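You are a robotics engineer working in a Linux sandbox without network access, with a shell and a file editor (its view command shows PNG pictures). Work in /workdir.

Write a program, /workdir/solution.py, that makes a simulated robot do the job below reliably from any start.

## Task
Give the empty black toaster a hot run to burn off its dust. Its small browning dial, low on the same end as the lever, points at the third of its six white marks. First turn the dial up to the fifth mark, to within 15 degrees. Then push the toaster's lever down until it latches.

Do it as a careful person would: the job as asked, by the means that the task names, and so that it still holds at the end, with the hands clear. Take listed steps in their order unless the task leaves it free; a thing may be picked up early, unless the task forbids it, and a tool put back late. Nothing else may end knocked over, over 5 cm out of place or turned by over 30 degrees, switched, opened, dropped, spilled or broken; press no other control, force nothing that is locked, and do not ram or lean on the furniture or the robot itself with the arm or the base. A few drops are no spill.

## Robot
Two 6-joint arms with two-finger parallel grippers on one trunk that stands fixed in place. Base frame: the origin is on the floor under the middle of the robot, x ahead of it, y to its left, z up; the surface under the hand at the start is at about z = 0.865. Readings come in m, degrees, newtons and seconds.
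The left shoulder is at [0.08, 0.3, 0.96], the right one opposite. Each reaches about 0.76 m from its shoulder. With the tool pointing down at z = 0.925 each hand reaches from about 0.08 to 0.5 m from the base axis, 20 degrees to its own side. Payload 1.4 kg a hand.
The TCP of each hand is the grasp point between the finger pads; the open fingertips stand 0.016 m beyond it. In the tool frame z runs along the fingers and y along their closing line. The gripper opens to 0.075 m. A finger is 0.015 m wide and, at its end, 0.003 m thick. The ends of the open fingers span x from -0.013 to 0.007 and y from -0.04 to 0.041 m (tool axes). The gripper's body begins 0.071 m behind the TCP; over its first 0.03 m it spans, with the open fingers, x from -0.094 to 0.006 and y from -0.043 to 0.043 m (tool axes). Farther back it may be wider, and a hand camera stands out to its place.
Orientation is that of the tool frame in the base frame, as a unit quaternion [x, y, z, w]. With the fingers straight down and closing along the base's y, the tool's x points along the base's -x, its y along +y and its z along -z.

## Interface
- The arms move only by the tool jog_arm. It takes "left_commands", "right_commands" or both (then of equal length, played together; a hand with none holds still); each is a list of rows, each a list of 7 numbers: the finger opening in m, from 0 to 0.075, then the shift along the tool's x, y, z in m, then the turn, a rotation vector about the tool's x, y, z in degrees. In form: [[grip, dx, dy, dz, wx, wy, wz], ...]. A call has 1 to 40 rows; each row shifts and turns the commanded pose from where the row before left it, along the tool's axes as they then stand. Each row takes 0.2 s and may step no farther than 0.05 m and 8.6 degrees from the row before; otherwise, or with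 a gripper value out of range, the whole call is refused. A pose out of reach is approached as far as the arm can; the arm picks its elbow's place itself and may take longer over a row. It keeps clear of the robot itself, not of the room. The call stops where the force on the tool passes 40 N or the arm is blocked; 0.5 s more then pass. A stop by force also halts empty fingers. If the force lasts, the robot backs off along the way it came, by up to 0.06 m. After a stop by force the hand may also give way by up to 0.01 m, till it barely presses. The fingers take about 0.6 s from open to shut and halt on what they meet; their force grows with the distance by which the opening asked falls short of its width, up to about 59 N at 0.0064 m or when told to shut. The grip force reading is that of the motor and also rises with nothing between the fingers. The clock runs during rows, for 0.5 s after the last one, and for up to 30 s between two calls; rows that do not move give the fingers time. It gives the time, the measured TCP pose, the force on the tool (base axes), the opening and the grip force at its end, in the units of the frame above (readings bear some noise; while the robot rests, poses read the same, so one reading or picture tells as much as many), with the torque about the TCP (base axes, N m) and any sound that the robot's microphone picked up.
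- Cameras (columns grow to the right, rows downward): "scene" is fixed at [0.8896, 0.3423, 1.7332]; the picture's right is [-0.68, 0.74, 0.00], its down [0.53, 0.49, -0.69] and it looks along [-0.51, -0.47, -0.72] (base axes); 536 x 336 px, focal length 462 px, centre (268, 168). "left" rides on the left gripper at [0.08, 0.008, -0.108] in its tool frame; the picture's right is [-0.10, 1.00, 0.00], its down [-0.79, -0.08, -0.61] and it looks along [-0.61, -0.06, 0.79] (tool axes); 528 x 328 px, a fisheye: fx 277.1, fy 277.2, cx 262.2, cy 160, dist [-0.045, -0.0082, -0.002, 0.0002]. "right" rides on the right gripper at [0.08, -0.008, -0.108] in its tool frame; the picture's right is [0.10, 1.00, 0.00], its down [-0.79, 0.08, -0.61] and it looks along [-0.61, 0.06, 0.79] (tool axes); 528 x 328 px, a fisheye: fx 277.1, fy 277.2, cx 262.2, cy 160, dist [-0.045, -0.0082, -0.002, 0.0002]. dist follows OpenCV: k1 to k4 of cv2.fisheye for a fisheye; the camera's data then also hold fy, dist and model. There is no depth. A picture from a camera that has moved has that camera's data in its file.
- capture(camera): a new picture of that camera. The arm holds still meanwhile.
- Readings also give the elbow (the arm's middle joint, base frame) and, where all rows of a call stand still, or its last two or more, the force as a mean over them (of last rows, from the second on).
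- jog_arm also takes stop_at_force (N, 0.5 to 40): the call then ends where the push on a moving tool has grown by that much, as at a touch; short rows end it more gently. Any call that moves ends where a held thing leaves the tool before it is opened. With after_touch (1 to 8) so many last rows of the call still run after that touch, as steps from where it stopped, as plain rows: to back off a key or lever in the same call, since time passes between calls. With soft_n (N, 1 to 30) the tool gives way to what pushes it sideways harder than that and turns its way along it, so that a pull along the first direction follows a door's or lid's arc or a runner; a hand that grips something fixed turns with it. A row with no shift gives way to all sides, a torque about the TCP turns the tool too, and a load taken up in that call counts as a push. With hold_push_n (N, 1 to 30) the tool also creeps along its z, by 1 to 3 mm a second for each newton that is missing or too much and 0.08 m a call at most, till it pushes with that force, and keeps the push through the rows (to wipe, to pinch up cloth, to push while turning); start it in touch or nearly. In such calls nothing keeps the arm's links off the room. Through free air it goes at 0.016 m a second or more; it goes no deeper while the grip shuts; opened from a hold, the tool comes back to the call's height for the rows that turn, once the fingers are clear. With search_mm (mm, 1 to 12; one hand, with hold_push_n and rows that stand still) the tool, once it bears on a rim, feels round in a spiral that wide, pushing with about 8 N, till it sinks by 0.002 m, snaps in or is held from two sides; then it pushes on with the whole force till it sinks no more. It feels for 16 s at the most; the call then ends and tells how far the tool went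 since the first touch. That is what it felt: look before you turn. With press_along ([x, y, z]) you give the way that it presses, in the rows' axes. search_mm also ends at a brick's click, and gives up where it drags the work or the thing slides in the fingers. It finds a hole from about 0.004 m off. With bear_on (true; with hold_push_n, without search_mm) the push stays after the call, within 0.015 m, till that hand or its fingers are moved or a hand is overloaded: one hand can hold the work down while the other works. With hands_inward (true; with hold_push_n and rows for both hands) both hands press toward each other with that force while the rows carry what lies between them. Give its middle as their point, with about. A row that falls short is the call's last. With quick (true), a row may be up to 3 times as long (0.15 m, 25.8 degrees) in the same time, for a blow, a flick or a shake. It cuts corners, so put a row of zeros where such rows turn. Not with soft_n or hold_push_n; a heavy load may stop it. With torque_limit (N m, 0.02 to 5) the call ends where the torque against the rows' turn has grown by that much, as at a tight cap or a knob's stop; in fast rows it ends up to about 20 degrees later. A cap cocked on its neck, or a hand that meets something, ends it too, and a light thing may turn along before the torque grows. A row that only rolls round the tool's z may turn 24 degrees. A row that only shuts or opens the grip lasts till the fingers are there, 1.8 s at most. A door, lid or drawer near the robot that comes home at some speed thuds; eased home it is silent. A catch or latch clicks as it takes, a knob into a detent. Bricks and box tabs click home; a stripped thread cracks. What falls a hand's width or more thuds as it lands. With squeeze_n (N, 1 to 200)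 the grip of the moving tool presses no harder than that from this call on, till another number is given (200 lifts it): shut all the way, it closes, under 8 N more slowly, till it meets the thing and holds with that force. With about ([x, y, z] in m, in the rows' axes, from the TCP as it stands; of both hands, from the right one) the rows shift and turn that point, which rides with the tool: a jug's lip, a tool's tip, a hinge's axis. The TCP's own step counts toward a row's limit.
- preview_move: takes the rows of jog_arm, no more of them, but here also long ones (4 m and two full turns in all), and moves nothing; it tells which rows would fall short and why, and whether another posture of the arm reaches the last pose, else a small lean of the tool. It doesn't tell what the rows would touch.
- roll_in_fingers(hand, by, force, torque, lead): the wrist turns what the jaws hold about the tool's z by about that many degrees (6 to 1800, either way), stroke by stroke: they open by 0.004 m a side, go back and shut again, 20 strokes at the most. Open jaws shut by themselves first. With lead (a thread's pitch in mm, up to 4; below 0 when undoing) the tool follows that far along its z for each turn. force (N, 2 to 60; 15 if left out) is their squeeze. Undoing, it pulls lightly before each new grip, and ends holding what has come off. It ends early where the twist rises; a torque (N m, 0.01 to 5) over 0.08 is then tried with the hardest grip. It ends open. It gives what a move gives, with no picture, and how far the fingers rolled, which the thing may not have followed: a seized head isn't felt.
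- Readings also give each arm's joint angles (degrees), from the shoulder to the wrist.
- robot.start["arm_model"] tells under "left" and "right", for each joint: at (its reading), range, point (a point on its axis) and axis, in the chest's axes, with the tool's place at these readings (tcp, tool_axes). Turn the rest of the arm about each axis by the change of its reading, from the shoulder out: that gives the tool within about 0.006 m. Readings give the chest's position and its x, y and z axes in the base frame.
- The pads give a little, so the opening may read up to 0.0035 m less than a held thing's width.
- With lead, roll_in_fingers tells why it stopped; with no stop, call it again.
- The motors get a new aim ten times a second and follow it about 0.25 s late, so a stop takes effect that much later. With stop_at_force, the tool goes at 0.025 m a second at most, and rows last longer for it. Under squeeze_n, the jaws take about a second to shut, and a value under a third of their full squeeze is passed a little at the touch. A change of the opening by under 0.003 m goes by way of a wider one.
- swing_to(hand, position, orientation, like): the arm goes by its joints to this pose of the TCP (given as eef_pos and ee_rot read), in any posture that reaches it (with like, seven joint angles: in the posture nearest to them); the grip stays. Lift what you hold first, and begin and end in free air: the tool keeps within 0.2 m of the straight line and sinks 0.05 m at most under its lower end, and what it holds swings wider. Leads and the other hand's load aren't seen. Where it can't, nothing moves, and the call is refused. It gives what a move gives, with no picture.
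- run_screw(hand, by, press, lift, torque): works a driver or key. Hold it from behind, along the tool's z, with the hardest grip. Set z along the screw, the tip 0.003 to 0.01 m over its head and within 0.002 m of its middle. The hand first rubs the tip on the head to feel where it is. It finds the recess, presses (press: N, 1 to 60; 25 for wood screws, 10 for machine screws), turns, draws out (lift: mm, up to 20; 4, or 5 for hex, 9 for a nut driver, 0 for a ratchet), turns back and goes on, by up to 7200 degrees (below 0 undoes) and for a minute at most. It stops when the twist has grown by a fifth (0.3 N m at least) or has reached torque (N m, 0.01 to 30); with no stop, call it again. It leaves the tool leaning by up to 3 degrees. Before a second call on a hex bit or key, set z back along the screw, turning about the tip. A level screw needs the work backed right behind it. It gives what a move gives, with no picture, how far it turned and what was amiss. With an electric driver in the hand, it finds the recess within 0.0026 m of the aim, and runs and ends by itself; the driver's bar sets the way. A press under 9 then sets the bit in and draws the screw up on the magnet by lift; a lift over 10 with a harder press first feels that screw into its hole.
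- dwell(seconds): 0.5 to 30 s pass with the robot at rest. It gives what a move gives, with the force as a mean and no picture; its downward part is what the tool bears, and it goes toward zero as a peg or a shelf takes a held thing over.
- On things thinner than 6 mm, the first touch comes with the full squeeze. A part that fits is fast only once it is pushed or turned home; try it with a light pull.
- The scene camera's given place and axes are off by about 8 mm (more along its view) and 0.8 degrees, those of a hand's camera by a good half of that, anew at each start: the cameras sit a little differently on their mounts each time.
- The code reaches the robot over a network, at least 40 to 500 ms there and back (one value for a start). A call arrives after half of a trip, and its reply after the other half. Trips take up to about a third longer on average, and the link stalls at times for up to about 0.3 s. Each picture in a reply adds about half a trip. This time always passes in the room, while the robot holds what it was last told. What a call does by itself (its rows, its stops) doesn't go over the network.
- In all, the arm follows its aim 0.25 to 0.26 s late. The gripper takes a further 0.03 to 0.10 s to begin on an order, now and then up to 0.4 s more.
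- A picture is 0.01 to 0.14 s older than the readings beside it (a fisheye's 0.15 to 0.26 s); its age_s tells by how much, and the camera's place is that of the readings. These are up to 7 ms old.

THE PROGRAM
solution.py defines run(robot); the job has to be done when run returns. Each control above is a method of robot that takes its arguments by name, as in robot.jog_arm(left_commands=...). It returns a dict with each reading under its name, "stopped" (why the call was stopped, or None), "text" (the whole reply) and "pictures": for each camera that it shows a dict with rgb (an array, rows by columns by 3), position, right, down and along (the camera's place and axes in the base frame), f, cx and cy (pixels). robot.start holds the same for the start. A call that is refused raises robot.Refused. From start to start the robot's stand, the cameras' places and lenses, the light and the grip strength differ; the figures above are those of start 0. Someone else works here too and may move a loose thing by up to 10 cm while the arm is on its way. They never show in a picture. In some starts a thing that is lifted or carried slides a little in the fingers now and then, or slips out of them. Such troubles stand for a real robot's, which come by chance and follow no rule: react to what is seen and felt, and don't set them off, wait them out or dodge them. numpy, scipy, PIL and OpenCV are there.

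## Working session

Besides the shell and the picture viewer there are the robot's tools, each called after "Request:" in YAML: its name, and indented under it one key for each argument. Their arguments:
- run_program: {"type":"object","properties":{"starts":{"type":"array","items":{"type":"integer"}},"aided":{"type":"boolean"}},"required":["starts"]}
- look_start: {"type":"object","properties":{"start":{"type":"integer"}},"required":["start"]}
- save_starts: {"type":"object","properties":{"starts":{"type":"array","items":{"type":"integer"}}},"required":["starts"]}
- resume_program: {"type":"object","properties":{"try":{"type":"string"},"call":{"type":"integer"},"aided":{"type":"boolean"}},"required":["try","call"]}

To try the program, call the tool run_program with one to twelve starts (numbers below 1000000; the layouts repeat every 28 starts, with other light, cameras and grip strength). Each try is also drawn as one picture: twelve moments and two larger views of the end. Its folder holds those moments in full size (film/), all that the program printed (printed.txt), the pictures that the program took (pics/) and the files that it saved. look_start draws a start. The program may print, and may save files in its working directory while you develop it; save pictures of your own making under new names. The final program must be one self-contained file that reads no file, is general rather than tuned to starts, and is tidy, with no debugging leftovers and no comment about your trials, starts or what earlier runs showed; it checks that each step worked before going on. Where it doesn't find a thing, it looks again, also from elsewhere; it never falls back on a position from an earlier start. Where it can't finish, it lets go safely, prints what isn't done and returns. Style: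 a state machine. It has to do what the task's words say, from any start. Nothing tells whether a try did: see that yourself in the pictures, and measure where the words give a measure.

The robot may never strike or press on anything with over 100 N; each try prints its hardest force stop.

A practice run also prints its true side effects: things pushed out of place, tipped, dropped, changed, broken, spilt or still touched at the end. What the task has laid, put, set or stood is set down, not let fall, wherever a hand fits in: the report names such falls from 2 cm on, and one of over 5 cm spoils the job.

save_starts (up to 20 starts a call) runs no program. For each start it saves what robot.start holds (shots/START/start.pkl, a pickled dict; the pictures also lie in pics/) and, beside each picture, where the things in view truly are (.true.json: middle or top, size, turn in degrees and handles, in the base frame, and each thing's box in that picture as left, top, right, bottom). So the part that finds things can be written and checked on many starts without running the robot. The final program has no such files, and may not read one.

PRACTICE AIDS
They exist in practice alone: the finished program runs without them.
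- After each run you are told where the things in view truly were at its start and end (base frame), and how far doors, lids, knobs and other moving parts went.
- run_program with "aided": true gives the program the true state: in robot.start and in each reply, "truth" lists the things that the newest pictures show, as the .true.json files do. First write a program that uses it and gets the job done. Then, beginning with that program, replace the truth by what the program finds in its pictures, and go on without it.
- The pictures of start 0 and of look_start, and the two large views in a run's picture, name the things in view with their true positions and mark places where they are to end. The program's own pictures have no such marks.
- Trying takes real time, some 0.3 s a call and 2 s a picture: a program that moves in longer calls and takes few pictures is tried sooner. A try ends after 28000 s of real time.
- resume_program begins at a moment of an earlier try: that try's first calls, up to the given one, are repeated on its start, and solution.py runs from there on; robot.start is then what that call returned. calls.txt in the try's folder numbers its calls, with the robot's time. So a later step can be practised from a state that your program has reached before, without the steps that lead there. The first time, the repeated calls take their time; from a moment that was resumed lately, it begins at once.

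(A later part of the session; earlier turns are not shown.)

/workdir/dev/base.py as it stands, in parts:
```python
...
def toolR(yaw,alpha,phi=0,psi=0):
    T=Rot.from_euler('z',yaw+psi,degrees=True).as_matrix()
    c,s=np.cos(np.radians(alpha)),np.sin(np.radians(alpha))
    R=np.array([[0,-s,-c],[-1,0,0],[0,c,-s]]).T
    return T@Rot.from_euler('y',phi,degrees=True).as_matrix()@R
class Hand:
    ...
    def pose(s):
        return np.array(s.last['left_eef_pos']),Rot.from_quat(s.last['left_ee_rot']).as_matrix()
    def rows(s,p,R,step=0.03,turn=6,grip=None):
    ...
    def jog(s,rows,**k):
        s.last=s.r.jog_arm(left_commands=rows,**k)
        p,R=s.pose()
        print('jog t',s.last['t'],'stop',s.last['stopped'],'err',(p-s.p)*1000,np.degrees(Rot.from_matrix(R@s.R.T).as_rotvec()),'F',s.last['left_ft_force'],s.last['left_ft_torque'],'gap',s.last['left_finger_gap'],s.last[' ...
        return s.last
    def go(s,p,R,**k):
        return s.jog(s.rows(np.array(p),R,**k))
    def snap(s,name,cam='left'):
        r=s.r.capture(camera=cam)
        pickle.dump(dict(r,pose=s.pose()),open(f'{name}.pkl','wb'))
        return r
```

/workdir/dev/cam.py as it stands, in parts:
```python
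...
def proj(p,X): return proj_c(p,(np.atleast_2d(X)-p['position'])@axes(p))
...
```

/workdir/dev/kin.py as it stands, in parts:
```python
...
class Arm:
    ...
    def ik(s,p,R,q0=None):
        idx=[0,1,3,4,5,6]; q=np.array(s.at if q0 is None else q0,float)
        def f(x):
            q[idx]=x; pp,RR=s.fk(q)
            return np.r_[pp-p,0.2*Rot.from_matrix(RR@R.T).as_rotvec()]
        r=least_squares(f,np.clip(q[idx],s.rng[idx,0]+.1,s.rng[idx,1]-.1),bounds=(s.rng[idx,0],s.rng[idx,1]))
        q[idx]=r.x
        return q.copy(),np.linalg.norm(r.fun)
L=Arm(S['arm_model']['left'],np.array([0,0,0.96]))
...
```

View /workdir/dev/v.png

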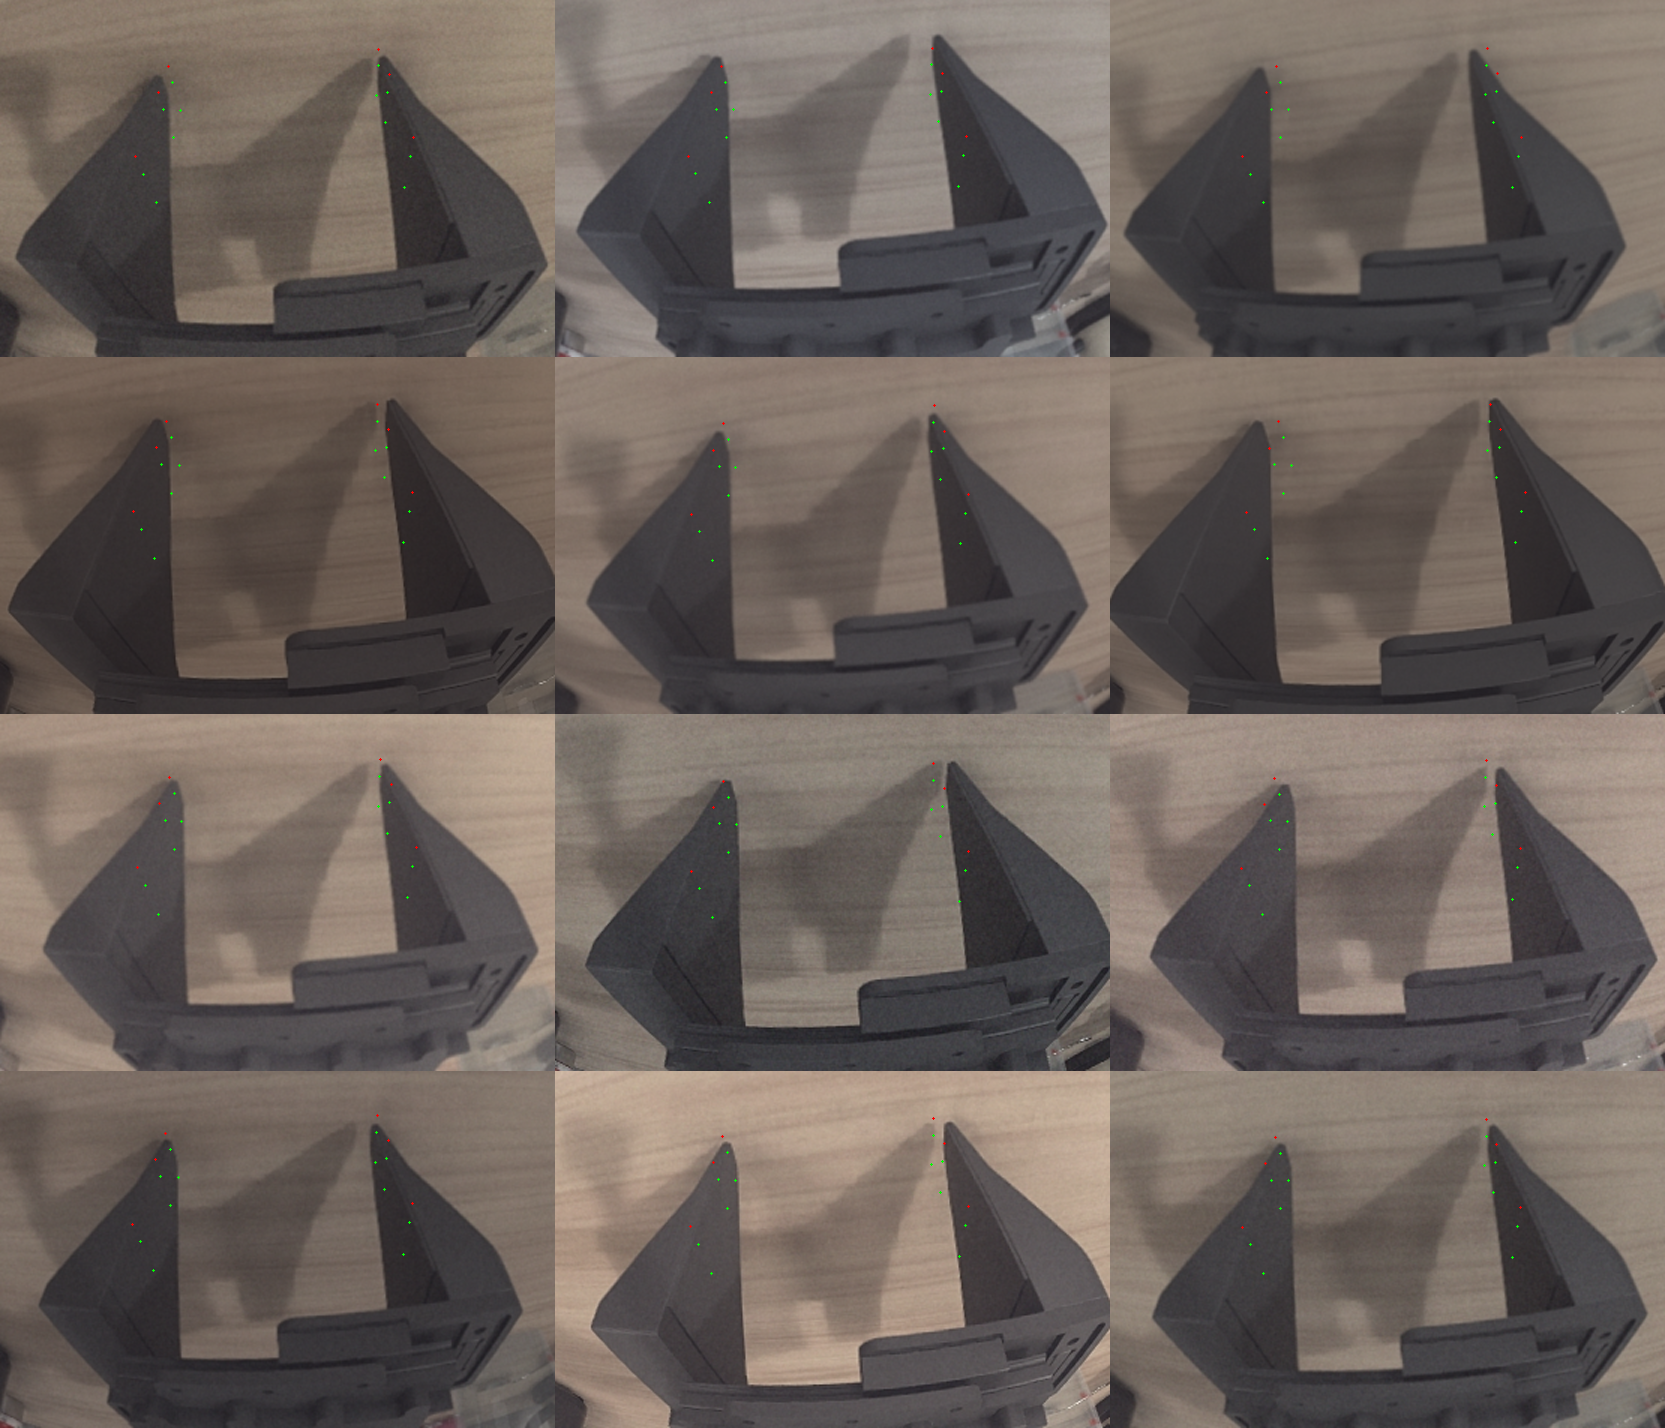

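```bash
cd /workdir/dev; cat > m3.py <<'E'
from cam import *
S=pickle.load(open('/workdir/shots/0/start.pkl','rb'))
R=Rot.from_quat(S['right_ee_rot']).as_matrix(); t=np.array(S['right_eef_pos'])
ims=[]
for n in 'cd':
    p=pickle.load(open(f'/workdir/runs/003_start0/{n}.pkl','rb'))['pictures']['left']
    print(R.T@(p['position']-t))
    xs=np.arange(-0.14,0.14,0.0003); zs=np.arange(-0.24,0.04,0.0003)
    X,Z=np.meshgrid(xs,zs); P=np.c_[X.ravel(),np.full(X.size,0.02),Z.ravel()]@R.T+t
    uv=proj(p,P).astype(np.float32).reshape(*X.shape,2)
    im=cv2.remap(p['rgb'][:,:,::-1].copy(),uv[...,0],uv[...,1],cv2.INTER_CUBIC)
    im=(np.clip((im-30.)/130,0,1)**0.6*255).astype(np.uint8)
    for x in np.arange(-0.14,0.14,0.02):
        i=int((x+0.14)/0.0003); cv2.line(im,(i,0),(i,1000),(0,255,0) if abs(x)>1e-6 else (0,0,255),1)
    for z in np.arange(-0.24,0.04,0.02):
        i=int((z+0.24)/0.0003); cv2.line(im,(0,i),(1000,i),(0,255,0) if abs(z)>1e-6 else (0,0,255),1)
    ims.append(im)
cv2.imwrite('v.png',np.hstack(ims))
E
python3 m3.py
```

```text
[-0.0309  0.4197 -0.0339]
[-0.0354  0.4577 -0.1352]
```

View /workdir/dev/v.png

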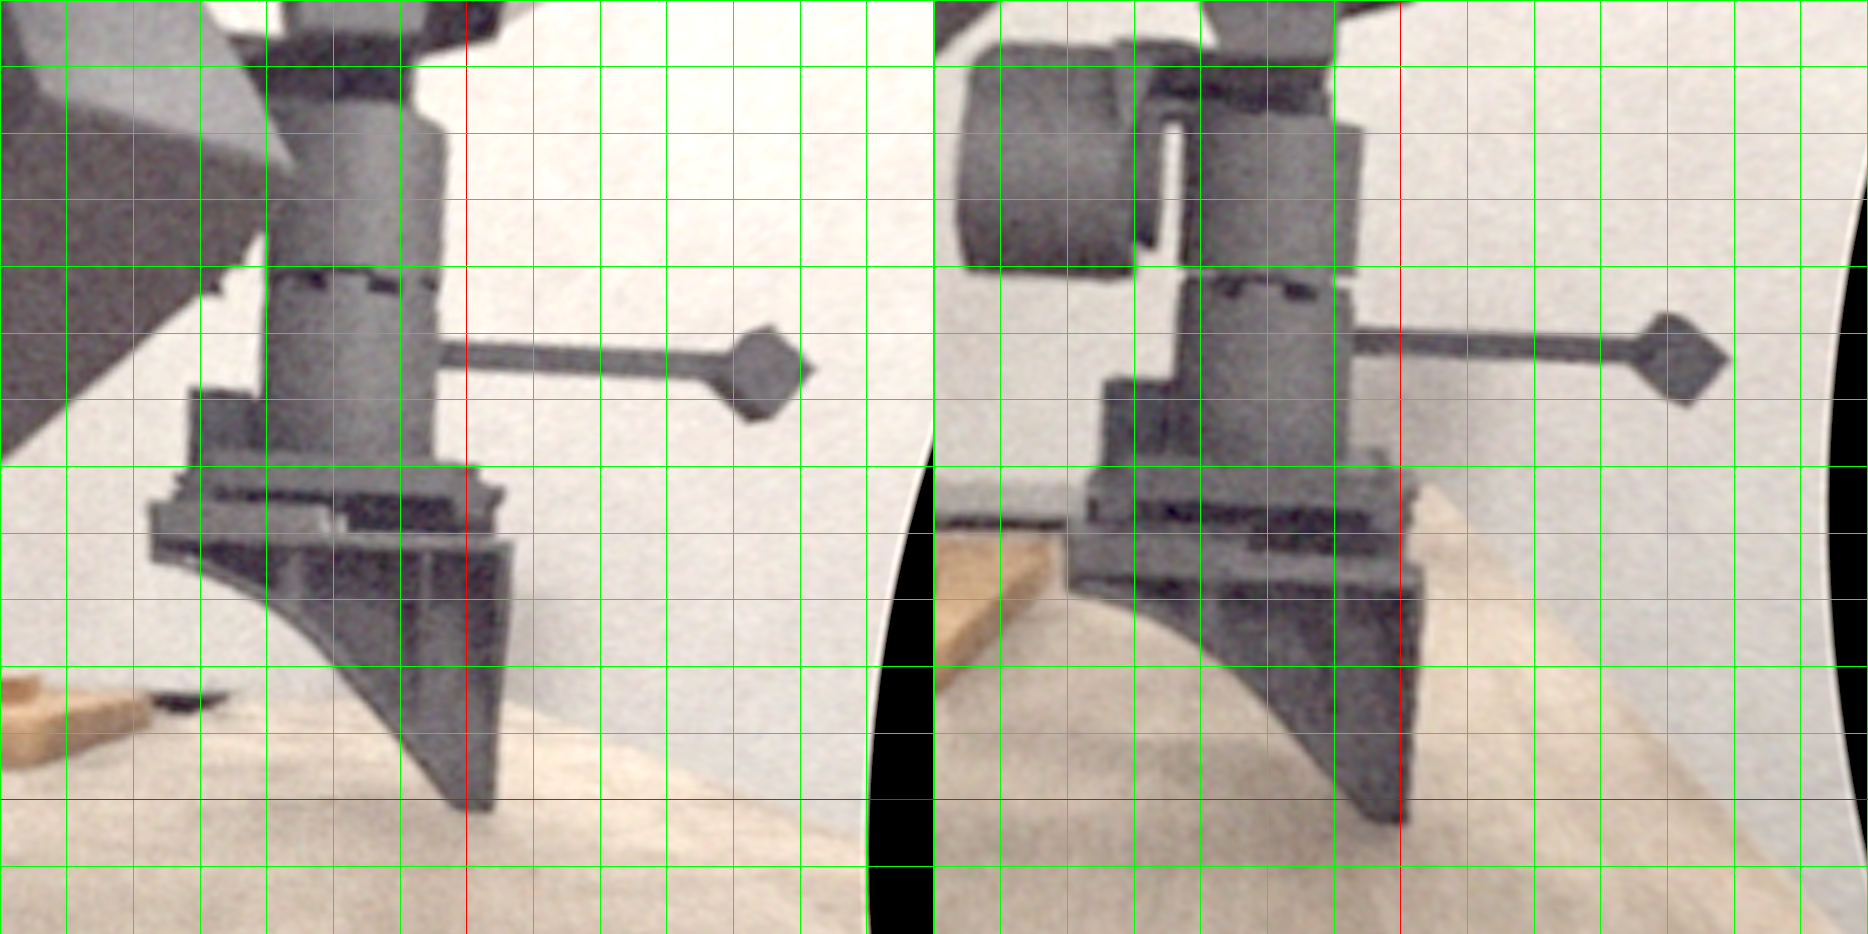

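```bash
cd /workdir; python3 - <<'E'
import pickle
for n in 'cd':
    D=pickle.load(open(f'/workdir/runs/003_start0/{n}.pkl','rb'))
    for t in D['truth']: print(n,t['name'],t.get('box'))
E
cat dev/base.py > solution.py; cat >> solution.py <<'E'
def run(robot):
    h=Hand(robot)
    T={t['name']:t for t in robot.start['truth']}
    yaw=T['toaster']['yaw']; Rt=Rot.from_euler('z',yaw,degrees=True).as_matrix()
    o=np.array(T['toaster']['centre']); o[2]=0.865
    P=lambda *x: o+Rt@np.array(x)
    def servo(p,R,n=4):
        for i in range(n):
            q,Q=h.pose()
            print('   servo err',(q-p)*1000)
            if np.linalg.norm(q-p)<0.0008: break
            h.go(h.p+(p-q),R@Q.T@h.R)
    h.go(h.p+[0,0,0.1],h.R); h.snap('f75')
    h.jog(h.rows(h.p,h.R,grip=0.02)*1+[[0.02,0,0,0,0,0,0]]*2); h.snap('f20')
    h.go(P(0.03,-0.34,0.12),toolR(yaw,40),grip=0.075); h.snap('a')
    h.go(P(0.03,-0.25,0.07),toolR(yaw,36)); h.snap('b')
    h.go(P(0.03,-0.20,0.065),toolR(yaw,33,15),grip=0.05); h.snap('c')
    h.go(P(0.03,-0.185,0.06),toolR(yaw,33,20)); servo(P(0.03,-0.185,0.06),toolR(yaw,33,20)); h.snap('d')
    h.go(P(0.03,-0.185,0.06),toolR(yaw,33,50)); h.snap('e')
    h.go(P(0.08,-0.20,0.07),toolR(yaw,36,0,30)); h.snap('f')
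    h.go(P(-0.02,-0.20,0.07),toolR(yaw,36,0,-30)); h.snap('g')
    h.go(P(0.0,-0.23,0.12),toolR(yaw,45)); h.snap('h')
    h.go(P(0.0,-0.23,0.19),toolR(yaw,22)); h.snap('i')
    h.go(P(0,-0.30,0.13),toolR(yaw,45))
E
```

```text
c toaster browning dial None
c toaster lever None
c toaster cancel button None
c toaster None
c slice of bread None
c dial None
c wooden board None
c spray bottle trigger None
c spray bottle None
c toaster cord None
d toaster browning dial None
d toaster lever None
d toaster cancel button None
d toaster None
d slice of bread None
d spray bottle trigger None
d wooden board None
d dial None
d kitchen timer None
d spray bottle None
```

Request:
run_program:
  starts: [1,2,3,4,5,7]
  aided: true

```text
start 1: the program ran to its end; ended at 28 s after 27 calls; force stops 0; side effects: none; picture: runs/004_start1/film.png
truly, at the start (base frame, m): toaster browning dial middle [0.599, -0.09, 0.903], turned to 100.0 degrees (shut 0.0, open 250.0); toaster lever middle [0.692, -0.154, 0.991], slid to -0.0 (shut 0.0, open 0.076); linen drawer middle [0.57, -0.113, 0.746], slid to -0.0 (shut 0.0, open 0.38); cutlery drawer middle [0.57, 0.547, 0.746], slid to 0.0 (shut 0.0, open 0.38); toaster middle [0.712, -0.178, 0.96], turned -140.0 degrees; measuring jug middle [0.705, 0.44, 0.937], turned -130.0 degrees; toaster cancel button middle [0.647, -0.054, 0.903], slid to -0.0 (shut 0.0, open 0.002); slice of bread middle [0.694, -0.56, 0.894]; mug middle [0.67, 0.615, 0.912], turned -150.0 degrees
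truly, at the end (base frame, m): toaster browning dial middle [0.599, -0.09, 0.903], turned to 100.0 degrees (shut 0.0, open 250.0); toaster lever middle [0.692, -0.154, 0.991], slid to -0.0 (shut 0.0, open 0.076); toaster cancel button middle [0.647, -0.054, 0.903], slid to -0.0 (shut 0.0, open 0.002); linen drawer middle [0.57, -0.113, 0.746], slid to -0.0 (shut 0.0, open 0.38); toaster middle [0.712, -0.178, 0.96], turned -140.0 degrees; slice of bread middle [0.694, -0.56, 0.894]
truly, parts that move: toaster browning dial turns from 0 (shut) to 250 (open) degrees: 100 at the start, 100 to 100 on the way, 100 at the end; toaster lever slides from 0 (shut) to 76 (open) mm: -0 at the start, -0 to -0 on the way, -0 at the end; linen drawer slides from 0 (shut) to 380 (open) mm: -0 at the start, -0 to -0 on the way, -0 at the end; cutlery drawer slides from 0 (shut) to 380 (open) mm: 0 at the start, 0 to 0 on the way, 0 at the end; toaster cancel button slides from 0 (shut) to 2 (open) mm: -0 at the start, -0 to -0 on the way, -0 at the end; dial turns from 0 (shut) to 355 (open) degrees: 0 at the start, 0 to 0 on the way, 0 at the end; spray bottle trigger turns from 0 (shut) to 20 (open) degrees: -0 at the start, -0 to -0 on the way, -0 at the end
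jog t 1.4 stop None err [-0.1 -0.4 -3.9] [-0.0008  0.8021 -0.    ] F [-0.7, 0.1, -3.7] [0.01, -0.08, 0.0] gap 0.0749 0.1 []
jog t 3.3 stop None err [ 0.  -0.4 -3.3] [ 0.1138  0.8022 -0.0005] F [-0.7, 0.6, -1.6] [-0.01, 0.01, 0.0] gap 0.0202 0.0 []
jog t 6.6 stop None err [0.7291 2.4285 7.5   ] [-0.1875 -0.3359  0.557 ] F [0.4, 1.1, 1.4] [0.04, 0.11, 0.06] gap 0.0749 0.1 []
jog t 8.3 stop None err [-2.6218  3.8725  0.2   ] [ 0.1226  0.3594 -0.2428] F [-9.2, 5.6, -0.9] [0.04, 0.05, -0.03] gap 0.0749 0.0 []
jog t 9.9 stop None err [-1.1611  3.0747  2.8   ] [-0.1471  0.3324  0.2931] F [1.1, -0.7, 1.4] [0.01, 0.14, -0.05] gap 0.0497 0.1 []
jog t 11.1 stop None err [-2.903   3.3654  0.1   ] [-0.0507  0.8401 -0.2669] F [-7.2, 6.3, -0.1] [-0.09, -0.01, -0.06] gap 0.0497 0.2 []
   servo err [-2.903   3.3654  0.1   ]
jog t 11.9 stop None err [-1.2059  3.4308  2.7   ] [-0.1807  0.542  -0.0365] F [-1.3, 2.2, 1.1] [0.04, 0.13, 0.0] gap 0.0497 0.0 []
   servo err [1.697  0.0654 2.6   ]
jog t 12.8 stop None err [0.1911 1.5962 4.6   ] [-0.2303 -0.011   0.0722] F [-4.7, 4.4, 0.2] [-0.03, 0.02, 0.0] gap 0.0497 0.1 []
   servo err [ 1.397  -1.8346  1.9   ]
jog t 13.7 stop None err [1.4882 0.7616 6.    ] [-0.4163 -0.4507  0.2615] F [3.2, -1.8, 1.3] [0.06, 0.02, 0.01] gap 0.0497 0.1 []
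   servo err [ 1.297  -0.8346  1.4   ]
jog t 14.5 stop None err [1.8852 0.127  6.    ] [-0.2455 -0.6412  0.364 ] F [-1.5, 1.6, 0.9] [-0.02, -0.01, 0.0] gap 0.0497 0.1 []
jog t 16.6 stop None err [ 2.197  -0.1346  7.1   ] [-0.931  -0.1236 -0.2494] F [1.0, -0.2, 2.8] [0.01, 0.11, -0.01] gap 0.0497 0.0 []
jog t 19.5 stop None err [-0.7589  1.5141 -9.8   ] [0.7161 0.5355 0.0174] F [4.3, -4.4, -1.5] [0.09, 0.02, 0.03] gap 0.0497 0.1 []
jog t 22.8 stop None err [-6.9634 -1.9646 -9.2   ] [0.7209 1.684  2.2927] F [-1.6, -0.5, 1.4] [0.01, 0.06, 0.08] gap 0.0497 0.1 []
jog t 24.9 stop None err [-0.9588 -1.9902  6.9   ] [-0.7747 -1.0962  1.8541] F [-10.2, 5.1, -4.6] [-0.06, -0.08, -0.07] gap 0.0497 0.0 []
jog t 26.6 stop None err [-2.2588 -4.8902 -3.2   ] [0.6058 0.027  2.119 ] F [3.7, -2.5, 0.3] [0.02, -0.07, 0.03] gap 0.0497 0.1 []
jog t 28.3 stop None err [-6.2637 -7.3133 -4.9   ] [-0.072   0.4536  1.5863] F [-0.2, -0.1, -2.0] [-0.08, -0.02, 0.0] gap 0.0497 0.1 []

start 2: the program ran to its end; ended at 30 s after 27 calls; force stops 0; side effects: none; picture: runs/004_start2/film.png
truly, at the start (base frame, m): toaster browning dial middle [0.599, -0.04, 0.903], turned to 100.0 degrees (shut 0.0, open 250.0); toaster lever middle [0.692, -0.104, 0.991], slid to -0.0 (shut 0.0, open 0.076); linen drawer middle [0.57, -0.063, 0.746], slid to -0.0 (shut 0.0, open 0.38); slice of bread middle [0.694, -0.51, 0.894]; toaster middle [0.712, -0.128, 0.96], turned -140.0 degrees; measuring jug middle [0.705, 0.49, 0.937], turned -130.0 degrees; cutlery drawer middle [0.57, 0.597, 0.746], slid to 0.0 (shut 0.0, open 0.38); toaster cancel button middle [0.647, -0.004, 0.903], slid to -0.0 (shut 0.0, open 0.002); wooden board middle [0.785, -0.53, 0.876], turned -2.0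 degrees
truly, at the end (base frame, m): toaster browning dial middle [0.599, -0.04, 0.903], turned to 100.0 degrees (shut 0.0, open 250.0); toaster lever middle [0.692, -0.104, 0.991], slid to -0.0 (shut 0.0, open 0.076); toaster cancel button middle [0.647, -0.004, 0.903], slid to -0.0 (shut 0.0, open 0.002); linen drawer middle [0.57, -0.063, 0.746], slid to -0.0 (shut 0.0, open 0.38); toaster middle [0.712, -0.128, 0.96], turned -140.0 degrees; slice of bread middle [0.694, -0.51, 0.894]; measuring jug middle [0.705, 0.49, 0.937], turned -130.0 degrees; spray bottle trigger middle [0.949, 0.133, 1.09], turned to -0.0 degrees (shut 0.0, open 20.0); wooden board middle [0.785, -0.53, 0.876], turned -2.0 degrees
truly, parts that move: toaster browning dial turns from 0 (shut) to 250 (open) degrees: 100 at the start, 100 to 100 on the way, 100 at the end; toaster lever slides from 0 (shut) to 76 (open) mm: -0 at the start, -0 to -0 on the way, -0 at the end; linen drawer slides from 0 (shut) to 380 (open) mm: -0 at the start, -0 to -0 on the way, -0 at the end; cutlery drawer slides from 0 (shut) to 380 (open) mm: 0 at the start, 0 to 0 on the way, 0 at the end; toaster cancel button slides from 0 (shut) to 2 (open) mm: -0 at the start, -0 to -0 on the way, -0 at the end; dial turns from 0 (shut) to 355 (open) degrees: 0 at the start, 0 to 0 on the way, 0 at the end; spray bottle trigger turns from 0 (shut) to 20 (open) degrees: -0 at the start, -0 to -0 on the way, -0 at the end
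jog t 1.4 stop None err [-0.9 -0.2 -4.6] [ 0.0026  0.5731 -0.114 ] F [0.0, -0.2, -3.0] [0.0, -0.05, 0.03] gap 0.075 0.0 []
jog t 3.5 stop None err [-0.1 -0.1 -4. ] [0.0014 0.3438 0.0003] F [1.5, -0.7, -1.1] [0.02, -0.02, 0.02] gap 0.0198 0.1 []
jog t 7.0 stop None err [ 0.2291  2.8285 -1.    ] [0.3395 0.5486 0.6127] F [-2.4, 0.5, -1.5] [0.05, -0.02, 0.09] gap 0.075 0.1 []
jog t 8.8 stop None err [-2.8218  3.1725  0.6   ] [ 0.0323  0.2888 -0.1282] F [-6.8, 2.8, -1.2] [0.01, 0.02, -0.06] gap 0.075 0.1 []
jog t 10.5 stop None err [-3.3611  3.0747  1.    ] [ 0.0157  0.4684 -0.0945] F [-5.7, 3.3, -1.2] [-0.01, 0.15, -0.02] gap 0.0499 0.0 []
jog t 11.8 stop None err [-2.803   2.8654  1.    ] [-0.057   0.4446  0.094 ] F [-2.6, 2.5, 1.5] [-0.04, 0.18, -0.04] gap 0.0499 0.0 []
   servo err [-2.803   2.8654  1.    ]
jog t 12.7 stop None err [-1.8059  1.8308  3.4   ] [-0.4439  0.2988  0.1553] F [0.7, 0.7, 1.2] [0.01, 0.12, 0.02] gap 0.0499 0.0 []
   servo err [ 0.997  -1.0346  2.4   ]
jog t 13.6 stop None err [-0.7089  0.9962  5.    ] [-0.6374  0.1807  0.1839] F [-2.7, 0.7, 1.1] [0.0, 0.05, 0.04] gap 0.0499 0.1 []
   servo err [ 1.097  -0.8346  1.6   ]
jog t 14.6 stop None err [0.6882 0.2616 7.    ] [-0.661  -0.1872  0.1929] F [0.8, -0.3, 1.6] [0.0, 0.08, 0.0] gap 0.0499 0.1 []
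   servo err [ 1.397  -0.7346  2.    ]
jog t 15.5 stop None err [0.9852 0.327  6.5   ] [-0.6614 -0.2764  0.1863] F [-2.3, 1.7, 0.9] [-0.1, -0.02, 0.0] gap 0.0499 0.0 []
jog t 17.6 stop None err [ 0.997  -0.0346  7.8   ] [-0.9286 -0.215   0.0819] F [0.2, -0.7, 2.2] [0.01, 0.14, -0.02] gap 0.0499 0.0 []
jog t 20.6 stop None err [ -1.2589   1.5141 -11.5   ] [1.239  0.5473 0.0122] F [0.5, -0.1, -2.8] [-0.01, -0.07, -0.02] gap 0.0499 0.1 []
jog t 23.9 stop None err [ 1.2366 -1.1646  7.9   ] [-0.1084 -1.7146  0.2505] F [-12.6, 1.8, -2.2] [0.09, -0.11, 0.09] gap 0.0499 0.0 []
jog t 26.1 stop None err [ 3.2412  0.2098 -0.5   ] [-0.1045 -0.3173 -0.2233] F [2.2, 0.3, 0.1] [-0.07, -0.11, -0.04] gap 0.0499 0.2 []
jog t 28.0 stop None err [ 0.6412 -0.8902 -5.8   ] [ 0.7707  0.5059 -0.0447] F [7.3, -3.1, 2.1] [0.09, 0.09, -0.02] gap 0.0499 0.0 []
jog t 29.9 stop None err [-1.8637 -1.7133  1.3   ] [-0.4882 -0.1381 -0.3821] F [-2.4, 0.0, -0.9] [-0.08, -0.03, -0.02] gap 0.0499 0.0 []

start 3: the program crashed; ended at 0 s after 1 calls; force stops 0; side effects: none; picture: runs/004_start3/film.png
truly, at the start (base frame, m): toaster browning dial middle [0.549, -0.04, 0.903], turned to 100.0 degrees (shut 0.0, open 250.0); toaster lever middle [0.642, -0.104, 0.991], slid to -0.0 (shut 0.0, open 0.076); toaster middle [0.662, -0.128, 0.96], turned -140.0 degrees; slice of bread middle [0.644, -0.51, 0.894]; measuring jug middle [0.655, 0.49, 0.937], turned -130.0 degrees; toaster cancel button middle [0.597, -0.004, 0.903], slid to -0.0 (shut 0.0, open 0.002); wooden board middle [0.735, -0.53, 0.876], turned -2.0 degrees; rice beaker middle [0.815, 0.4, 0.92], turned -90.0 degrees; mug middle [0.62, 0.665, 0.912], turned -150.0 degrees; teaspoon middle [0.75, 0.58,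 0.872], turned -85.0 degrees
truly, at the end (base frame, m): toaster browning dial middle [0.549, -0.04, 0.903], turned to 100.0 degrees (shut 0.0, open 250.0); toaster lever middle [0.642, -0.104, 0.991], slid to -0.0 (shut 0.0, open 0.076); toaster middle [0.662, -0.128, 0.96], turned -140.0 degrees; slice of bread middle [0.644, -0.51, 0.894]; measuring jug middle [0.655, 0.49, 0.937], turned -130.0 degrees; toaster cancel button middle [0.597, -0.004, 0.903], slid to -0.0 (shut 0.0, open 0.002); wooden board middle [0.735, -0.53, 0.876], turned -2.0 degrees; rice beaker middle [0.815, 0.4, 0.92], turned -90.0 degrees; mug middle [0.62, 0.665, 0.912], turned -150.0 degrees; teaspoon middle [0.75, 0.58, 0.872], turned -85.0 degrees
truly, parts that move: toaster browning dial turns from 0 (shut) to 250 (open) degrees: 100 at the start, 100 to 100 on the way, 100 at the end; toaster lever slides from 0 (shut) to 76 (open) mm: -0 at the start, -0 to -0 on the way, -0 at the end; toaster cancel button slides from 0 (shut) to 2 (open) mm: -0 at the start, -0 to -0 on the way, -0 at the end
Traceback (most recent call last):
  File "solution.py", line 46, in run
    h.go(h.p+[0,0,0.1],h.R); h.snap('f75')
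    ~~~~^^^^^^^^^^^^^^^^^^^
  File "solution.py", line 29, in go
    return s.jog(s.rows(np.array(p),R,**k))
           ~~~~~^^^^^^^^^^^^^^^^^^^^^^^^^^^
  File "solution.py", line 24, in jog
    s.last=s.r.jog_arm(left_commands=rows,**k)
           ~~~~~~~~~~~^^^^^^^^^^^^^^^^^^^^^^^^
Refused: 0.0751 is not a number from 0 to 0.075

start 4: the program ran to its end; ended at 24 s after 27 calls; force stops 1, the hardest at 40 N; side effects: none; picture: runs/004_start4/film.png
truly, at the start (base frame, m): toaster browning dial middle [0.599, -0.09, 0.903], turned to 100.0 degrees (shut 0.0, open 250.0); toaster lever middle [0.692, -0.154, 0.991], slid to -0.0 (shut 0.0, open 0.076); linen drawer middle [0.57, -0.113, 0.746], slid to -0.0 (shut 0.0, open 0.38); cutlery drawer middle [0.57, 0.547, 0.746], slid to 0.0 (shut 0.0, open 0.38); toaster middle [0.712, -0.178, 0.96], turned -140.0 degrees; measuring jug middle [0.705, 0.44, 0.937], turned -130.0 degrees; toaster cancel button middle [0.647, -0.054, 0.903], slid to -0.0 (shut 0.0, open 0.002); slice of bread middle [0.694, -0.56, 0.894]; mug middle [0.67, 0.615, 0.912], turned -150.0 degrees
truly, at the end (base frame, m): toaster browning dial middle [0.599, -0.09, 0.903], turned to 100.0 degrees (shut 0.0, open 250.0); toaster lever middle [0.692, -0.154, 0.991], slid to -0.0 (shut 0.0, open 0.076); toaster cancel button middle [0.647, -0.054, 0.903], slid to -0.0 (shut 0.0, open 0.002); linen drawer middle [0.57, -0.113, 0.746], slid to -0.0 (shut 0.0, open 0.38); toaster middle [0.712, -0.178, 0.96], turned -140.0 degrees; spray bottle trigger middle [0.949, 0.083, 1.09], turned to -0.0 degrees (shut 0.0, open 20.0); slice of bread middle [0.694, -0.56, 0.894]; spray bottle middle [0.985,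 0.075, 1.0], turned -12.0 degrees; dial middle [0.9, -0.205, 0.913], turned to 0.0 degrees (shut 0.0, open 355.0); kitchen timer middle [0.9, -0.205, 0.882], turned -70.0 degrees; rice beaker middle [0.865, 0.35, 0.92], turned -90.0 degrees; measuring jug middle [0.705, 0.44, 0.937], turned -130.0 degrees; sugar pourer middle [0.965, 0.245, 0.932], turned -90.0 degrees
truly, parts that move: toaster browning dial turns from 0 (shut) to 250 (open) degrees: 100 at the start, 100 to 100 on the way, 100 at the end; toaster lever slides from 0 (shut) to 76 (open) mm: -0 at the start, -0 to -0 on the way, -0 at the end; linen drawer slides from 0 (shut) to 380 (open) mm: -0 at the start, -0 to -0 on the way, -0 at the end; cutlery drawer slides from 0 (shut) to 380 (open) mm: 0 at the start, 0 to 0 on the way, 0 at the end; toaster cancel button slides from 0 (shut) to 2 (open) mm: -0 at the start, -0 to -0 on the way, -0 at the end; dial turns from 0 (shut) to 355 (open) degrees: 0 at the start, 0 to 0 on the way, 0 at the end; spray bottle trigger turns from 0 (shut) to 20 (open) degrees: -0 at the start, -0 to -0 on the way, -0 at the end
jog t 1.4 stop None err [ 0.1  0.6 -4.6] [0.116  0.458  0.0019] F [-2.9, -0.9, -2.7] [-0.02, -0.1, -0.01] gap 0.0749 0.1 []
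jog t 3.0 stop None err [ 0.1  1.  -3.9] [0.1156 0.3434 0.0016] F [1.6, -1.2, 0.0] [-0.01, 0.0, 0.01] gap 0.0203 0.0 []
jog t 6.1 stop None err [0.2291 2.5285 3.    ] [ 0.1261 -0.1385  0.3515] F [-0.6, 1.2, 0.5] [0.04, 0.11, 0.05] gap 0.0749 0.0 []
jog t 7.5 stop None err [-2.8218  4.0725  2.4   ] [ 0.1792 -0.0072 -0.4232] F [-7.6, 5.0, -0.7] [0.0, 0.09, -0.05] gap 0.0749 0.1 []
jog t 8.8 stop None err [-4.4611  3.3747 -0.1   ] [-0.1374  0.5564  0.2166] F [-6.3, 2.9, 0.2] [-0.02, 0.08, -0.01] gap 0.0499 0.1 []
jog t 9.7 stop None err [-4.103   1.8654  0.9   ] [-0.3988  0.4179  0.1099] F [-6.1, 4.5, -0.1] [-0.02, 0.06, -0.02] gap 0.0499 0.1 []
   servo err [-4.103   1.8654  0.9   ]
jog t 10.5 stop None err [-2.9059  1.1308  4.2   ] [-0.7079  0.0164  0.0464] F [-3.9, 4.0, 0.2] [-0.04, -0.01, 0.01] gap 0.0499 0.1 []
   servo err [ 1.197  -0.7346  3.3   ]
jog t 11.3 stop None err [-1.6089  0.8962  4.9   ] [-0.7875 -0.346   0.1444] F [-3.7, 3.2, 0.6] [-0.06, -0.01, -0.03] gap 0.0499 0.1 []
   servo err [ 1.297  -0.2346  0.7   ]
jog t 12.1 stop None err [-1.0118  0.7616  4.1   ] [-0.5962 -0.4056  0.101 ] F [-4.6, 3.2, 0.1] [-0.03, -0.01, 0.03] gap 0.0499 0.0 []
   servo err [ 0.597  -0.1346 -0.8   ]
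jog t 12.8 stop None err [-0.5148  0.327   3.6   ] [-0.349  -0.473  -0.0309] F [-3.1, 1.8, -0.1] [-0.1, -0.01, 0.02] gap 0.0499 0.0 []
jog t 14.5 stop None err [ 0.197  -0.0346  4.3   ] [-0.4015 -0.1946  0.0869] F [1.2, -1.8, 0.6] [-0.01, 0.1, -0.02] gap 0.0499 0.0 []
jog t 17.1 stop None err [ -1.8589   0.2141 -11.3   ] [ 1.0458  0.6334 -0.0725] F [-2.6, 2.4, -2.6] [-0.03, -0.11, -0.05] gap 0.0499 0.0 []
jog t 20.2 stop None err [-0.4634 -3.2646  9.8   ] [-0.6093 -1.8194  1.7403] F [-5.9, 1.1, 0.8] [0.01, -0.05, 0.02] gap 0.0499 0.1 []
jog t 21.2 stop stopped in row 2 (left hand): the force on the tool passed its limit at 40 N (the readings are from after the stop); the commanded pose is now the measured one err [ 35.3412 -16.4902 -23.8   ] [ -8.8651  -7.846  -27.5058] F [-10.5, 3.9, -1.2] [-0.06, -0.09, -0.02] gap 0.0499 0.2 []
jog t 22.7 stop None err [ 29.5412  -6.2902 -50.9   ] [ -8.0898  -4.5147 -27.2583] F [11.8, -3.5, 0.2] [0.11, 0.08, 0.01] gap 0.0499 0.0 []
jog t 24.2 stop None err [ 62.7363  -4.2133 -36.1   ] [ -9.0886  -7.6711 -27.7844] F [-3.4, 0.8, 1.1] [-0.11, -0.03, 0.0] gap 0.0499 0.0 []

start 5: the program ran to its end; ended at 30 s after 27 calls; force stops 0; side effects: none; picture: runs/004_start5/film.png
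truly, at the start (base frame, m): toaster browning dial middle [0.599, -0.04, 0.903], turned to 100.0 degrees (shut 0.0, open 250.0); toaster lever middle [0.692, -0.104, 0.991], slid to -0.0 (shut 0.0, open 0.076); linen drawer middle [0.57, -0.063, 0.746], slid to -0.0 (shut 0.0, open 0.38); slice of bread middle [0.694, -0.51, 0.894]; toaster middle [0.712, -0.128, 0.96], turned -140.0 degrees; cutlery drawer middle [0.57, 0.597, 0.746], slid to 0.0 (shut 0.0, open 0.38); measuring jug middle [0.705, 0.49, 0.937], turned -130.0 degrees; toaster cancel button middle [0.647, -0.004, 0.903], slid to -0.0 (shut 0.0, open 0.002); wooden board middle [0.785, -0.53, 0.876], turned -2.0 degrees
truly, at the end (base frame, m): toaster browning dial middle [0.599, -0.04, 0.903], turned to 100.0 degrees (shut 0.0, open 250.0); toaster lever middle [0.692, -0.104, 0.991], slid to -0.0 (shut 0.0, open 0.076); toaster cancel button middle [0.647, -0.004, 0.903], slid to -0.0 (shut 0.0, open 0.002); linen drawer middle [0.57, -0.063, 0.746], slid to -0.0 (shut 0.0, open 0.38); toaster middle [0.712, -0.128, 0.96], turned -140.0 degrees; slice of bread middle [0.694, -0.51, 0.894]; measuring jug middle [0.705, 0.49, 0.937], turned -130.0 degrees; spray bottle trigger middle [0.949, 0.133, 1.09], turned to -0.0 degrees (shut 0.0, open 20.0); wooden board middle [0.785, -0.53, 0.876], turned -2.0 degrees
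truly, parts that move: toaster browning dial turns from 0 (shut) to 250 (open) degrees: 100 at the start, 100 to 100 on the way, 100 at the end; toaster lever slides from 0 (shut) to 76 (open) mm: -0 at the start, -0 to -0 on the way, -0 at the end; linen drawer slides from 0 (shut) to 380 (open) mm: -0 at the start, -0 to -0 on the way, -0 at the end; cutlery drawer slides from 0 (shut) to 380 (open) mm: 0 at the start, 0 to 0 on the way, 0 at the end; toaster cancel button slides from 0 (shut) to 2 (open) mm: -0 at the start, -0 to -0 on the way, -0 at the end; spray bottle trigger turns from 0 (shut) to 20 (open) degrees: -0 at the start, -0 to -0 on the way, -0 at the end; dial turns from 0 (shut) to 355 (open) degrees: 0 at the start, 0 to 0 on the way, 0 at the end
jog t 1.4 stop None err [-1.6  0.3 -5.8] [-0.115   0.6878  0.1128] F [-3.1, 0.3, -3.3] [0.02, -0.06, -0.01] gap 0.075 0.1 []
jog t 3.5 stop None err [-0.9  0.3 -3.2] [-0.0005  0.344   0.1139] F [1.1, -0.7, -1.1] [0.01, -0.01, -0.01] gap 0.0201 0.2 []
jog t 7.2 stop None err [ 1.4291  2.8285 -2.9   ] [0.3255 0.2727 0.6538] F [6.3, -0.7, 1.7] [0.11, 0.06, 0.03] gap 0.0747 0.1 []
jog t 9.0 stop None err [-3.0218  2.4725 -0.6   ] [ 0.136  -0.0997 -0.401 ] F [-5.4, 2.9, 0.5] [0.05, 0.07, -0.02] gap 0.0747 0.1 []
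jog t 10.7 stop None err [-3.3611  2.0747 -0.1   ] [0.1082 0.573  0.0853] F [-5.4, 3.4, 0.6] [0.0, 0.13, 0.03] gap 0.0499 0.0 []
jog t 12.1 stop None err [-3.003   1.8654  1.6   ] [-0.0836  0.4083  0.3221] F [-2.5, 3.1, 2.2] [0.05, 0.13, -0.04] gap 0.0499 0.2 []
   servo err [-3.003   1.8654  1.6   ]
jog t 13.1 stop None err [-2.0059  1.8308  2.1   ] [-0.3924  0.1562  0.3895] F [-2.6, 1.7, 0.5] [0.0, 0.12, 0.02] gap 0.0499 0.0 []
   servo err [ 0.997  -0.0346  0.5   ]
jog t 14.0 stop None err [-0.8089  1.9962  3.5   ] [-0.592  -0.0187  0.367 ] F [-5.4, 3.3, 1.4] [-0.04, 0.01, 0.05] gap 0.0499 0.1 []
   servo err [1.197  0.1654 1.4   ]
jog t 14.9 stop None err [0.1882 1.8616 4.9   ] [-0.6505 -0.2511  0.3137] F [-1.8, 0.8, 1.2] [-0.03, 0.04, 0.02] gap 0.0499 0.1 []
   servo err [ 0.997  -0.1346  1.4   ]
jog t 15.8 stop None err [1.0852 1.927  5.8   ] [-0.5857 -0.5226  0.5093] F [-6.4, 4.0, -0.2] [-0.04, 0.0, 0.06] gap 0.0499 0.1 []
jog t 17.9 stop None err [ 1.997  -0.4346  9.8   ] [-1.0199 -0.501   0.123 ] F [0.8, -0.2, 1.9] [0.02, 0.1, -0.01] gap 0.0499 0.0 []
jog t 21.0 stop None err [ -1.7589   1.1141 -12.    ] [1.0129 0.7433 0.019 ] F [-5.4, 4.0, -2.8] [-0.01, -0.11, -0.05] gap 0.0499 0.1 []
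jog t 24.2 stop None err [ 2.4366 -2.7646  8.4   ] [-0.1274 -1.4974  0.3211] F [-9.0, 1.7, -0.1] [0.03, 0.02, 0.13] gap 0.0499 0.2 []
jog t 26.5 stop None err [ 2.4412  0.9098 -1.    ] [ 0.0783 -0.0719 -0.0351] F [8.0, -3.0, 2.9] [0.0, 0.07, -0.04] gap 0.0499 0.0 []
jog t 28.3 stop None err [ 0.4412 -2.8902 -5.6   ] [ 0.9674  0.6241 -0.2712] F [-0.3, -1.6, 0.2] [0.1, -0.04, 0.02] gap 0.0499 0.1 []
jog t 30.2 stop None err [-2.2637 -2.9133  1.6   ] [-0.6449 -0.0166 -0.1852] F [-4.5, 0.3, -1.8] [-0.06, -0.06, -0.01] gap 0.0499 0.0 []

start 7: the program ran to its end; ended at 25 s after 24 calls; force stops 0; side effects: none; picture: runs/004_start7/film.png
truly, at the start (base frame, m): toaster browning dial middle [0.599, -0.09, 0.903], turned to 100.0 degrees (shut 0.0, open 250.0); toaster lever middle [0.692, -0.154, 0.991], slid to -0.0 (shut 0.0, open 0.076); linen drawer middle [0.57, -0.113, 0.746], slid to -0.0 (shut 0.0, open 0.38); cutlery drawer middle [0.57, 0.547, 0.746], slid to 0.0 (shut 0.0, open 0.38); toaster middle [0.712, -0.178, 0.96], turned -140.0 degrees; measuring jug middle [0.705, 0.44, 0.937], turned -130.0 degrees; toaster cancel button middle [0.647, -0.054, 0.903], slid to -0.0 (shut 0.0, open 0.002); slice of bread middle [0.694, -0.56, 0.894]; mug middle [0.67, 0.615, 0.912], turned -150.0 degrees
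truly, at the end (base frame, m): toaster browning dial middle [0.599, -0.09, 0.903], turned to 100.0 degrees (shut 0.0, open 250.0); toaster lever middle [0.692, -0.154, 0.991], slid to -0.0 (shut 0.0, open 0.076); toaster cancel button middle [0.647, -0.054, 0.903], slid to -0.0 (shut 0.0, open 0.002); linen drawer middle [0.57, -0.113, 0.746], slid to -0.0 (shut 0.0, open 0.38); toaster middle [0.712, -0.178, 0.96], turned -140.0 degrees; slice of bread middle [0.694, -0.56, 0.894]
truly, parts that move: toaster browning dial turns from 0 (shut) to 250 (open) degrees: 100 at the start, 100 to 100 on the way, 100 at the end; toaster lever slides from 0 (shut) to 76 (open) mm: -0 at the start, -0 to -0 on the way, -0 at the end; linen drawer slides from 0 (shut) to 380 (open) mm: -0 at the start, -0 to -0 on the way, -0 at the end; cutlery drawer slides from 0 (shut) to 380 (open) mm: 0 at the start, 0 to 0 on the way, 0 at the end; toaster cancel button slides from 0 (shut) to 2 (open) mm: -0 at the start, -0 to -0 on the way, -0 at the end; dial turns from 0 (shut) to 355 (open) degrees: 0 at the start, 0 to 0 on the way, 0 at the end; spray bottle trigger turns from 0 (shut) to 20 (open) degrees: -0 at the start, -0 to -0 on the way, -0 at the end
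jog t 1.4 stop None err [-1.   0.1 -4.7] [ 0.1154  0.802  -0.0032] F [-0.9, 0.6, -3.5] [0.0, -0.05, 0.02] gap 0.075 0.0 []
jog t 3.3 stop None err [-0.2  0.8 -2.1] [0.115  0.4587 0.1128] F [3.1, 0.0, 0.5] [0.06, 0.01, -0.03] gap 0.0202 0.0 []
jog t 6.6 stop None err [0.5291 1.5285 6.3   ] [-0.225  -0.5474  0.7357] F [-1.5, 0.3, 0.9] [0.0, 0.03, 0.08] gap 0.075 0.1 []
jog t 8.3 stop None err [-2.9218  2.2725  1.3   ] [ 0.3862 -0.0463 -0.2855] F [-4.0, 2.2, 0.9] [0.09, 0.09, -0.04] gap 0.075 0.1 []
jog t 9.7 stop None err [-3.0611  2.8747  1.7   ] [-0.028   0.5339  0.0416] F [-7.7, 5.4, -0.3] [-0.06, 0.05, -0.02] gap 0.0499 0.0 []
jog t 10.8 stop None err [-2.203   2.4654  1.5   ] [-0.0262  0.5503  0.3657] F [-7.1, 5.4, 0.1] [-0.01, 0.1, 0.02] gap 0.0499 0.0 []
   servo err [-2.203   2.4654  1.5   ]
jog t 11.7 stop None err [-2.2059  2.7308  1.5   ] [-0.0625  0.5976  0.2921] F [-4.3, 4.0, -0.1] [0.0, 0.08, 0.07] gap 0.0499 0.1 []
   servo err [-0.003   0.2654  0.    ]
jog t 13.6 stop None err [ 0.997  -0.3346  8.8   ] [-0.7429 -0.1067 -0.0464] F [-0.5, 0.3, 3.2] [-0.01, 0.13, -0.07] gap 0.0499 0.1 []
jog t 16.5 stop None err [ -2.2589   0.0141 -13.5   ] [ 1.1661  0.7159 -0.2825] F [-1.2, 2.2, -2.3] [-0.06, -0.08, -0.12] gap 0.0499 0.0 []
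jog t 19.6 stop None err [-4.8634 -1.9646 -5.7   ] [0.7177 0.8862 2.5306] F [1.8, 0.2, -0.7] [0.09, 0.08, 0.05] gap 0.0499 0.0 []
jog t 21.7 stop None err [ -2.7588  -2.0902 -11.8   ] [0.467  0.8149 1.9977] F [-4.6, 3.4, -3.6] [0.01, -0.11, -0.08] gap 0.0499 0.1 []
jog t 23.4 stop None err [-2.2588 -4.7902 -6.3   ] [0.9125 0.2351 2.2612] F [2.1, -1.2, -0.1] [0.07, 0.04, 0.01] gap 0.0499 0.1 []
jog t 25.2 stop None err [-7.4637 -7.0133 -4.    ] [0.1037 0.5372 1.885 ] F [6.3, -3.3, 1.8] [0.0, 0.12, -0.07] gap 0.0499 0.1 []
```

```bash
cd /workdir; python3 - <<'E'
import pickle,cv2,numpy as np,glob
ims=[]
for s in (1,4,7):
  for n in 'cdeg':
    im=pickle.load(open(f'/workdir/runs/004_start{s}/{n}.pkl','rb'))['pictures']['left']['rgb'][:,:,::-1].copy()
    cv2.putText(im,f'{s}{n}',(5,25),0,0.9,(0,255,255),2); ims.append(im)
ims=[np.vstack(ims[i:i+4]) for i in range(0,12,4)]
cv2.imwrite('/workdir/dev/v.png',np.hstack(ims))
E
cd dev; python3 - <<'E'
from kin import *
Rt=Rot.from_euler('z',-140,degrees=True).as_matrix(); o=np.array([0.712,-0.178,0.865])
print(L.ik(o+Rt@[-0.02,-0.2,0.07],toolR(-170,36,0)))
E
```

```text
(array([ 21.54356613,  71.30846743,   0.        ,  13.77210886,
        57.82055631,  46.55922419, -42.96513569]), np.float64(0.004352590651615052))
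```

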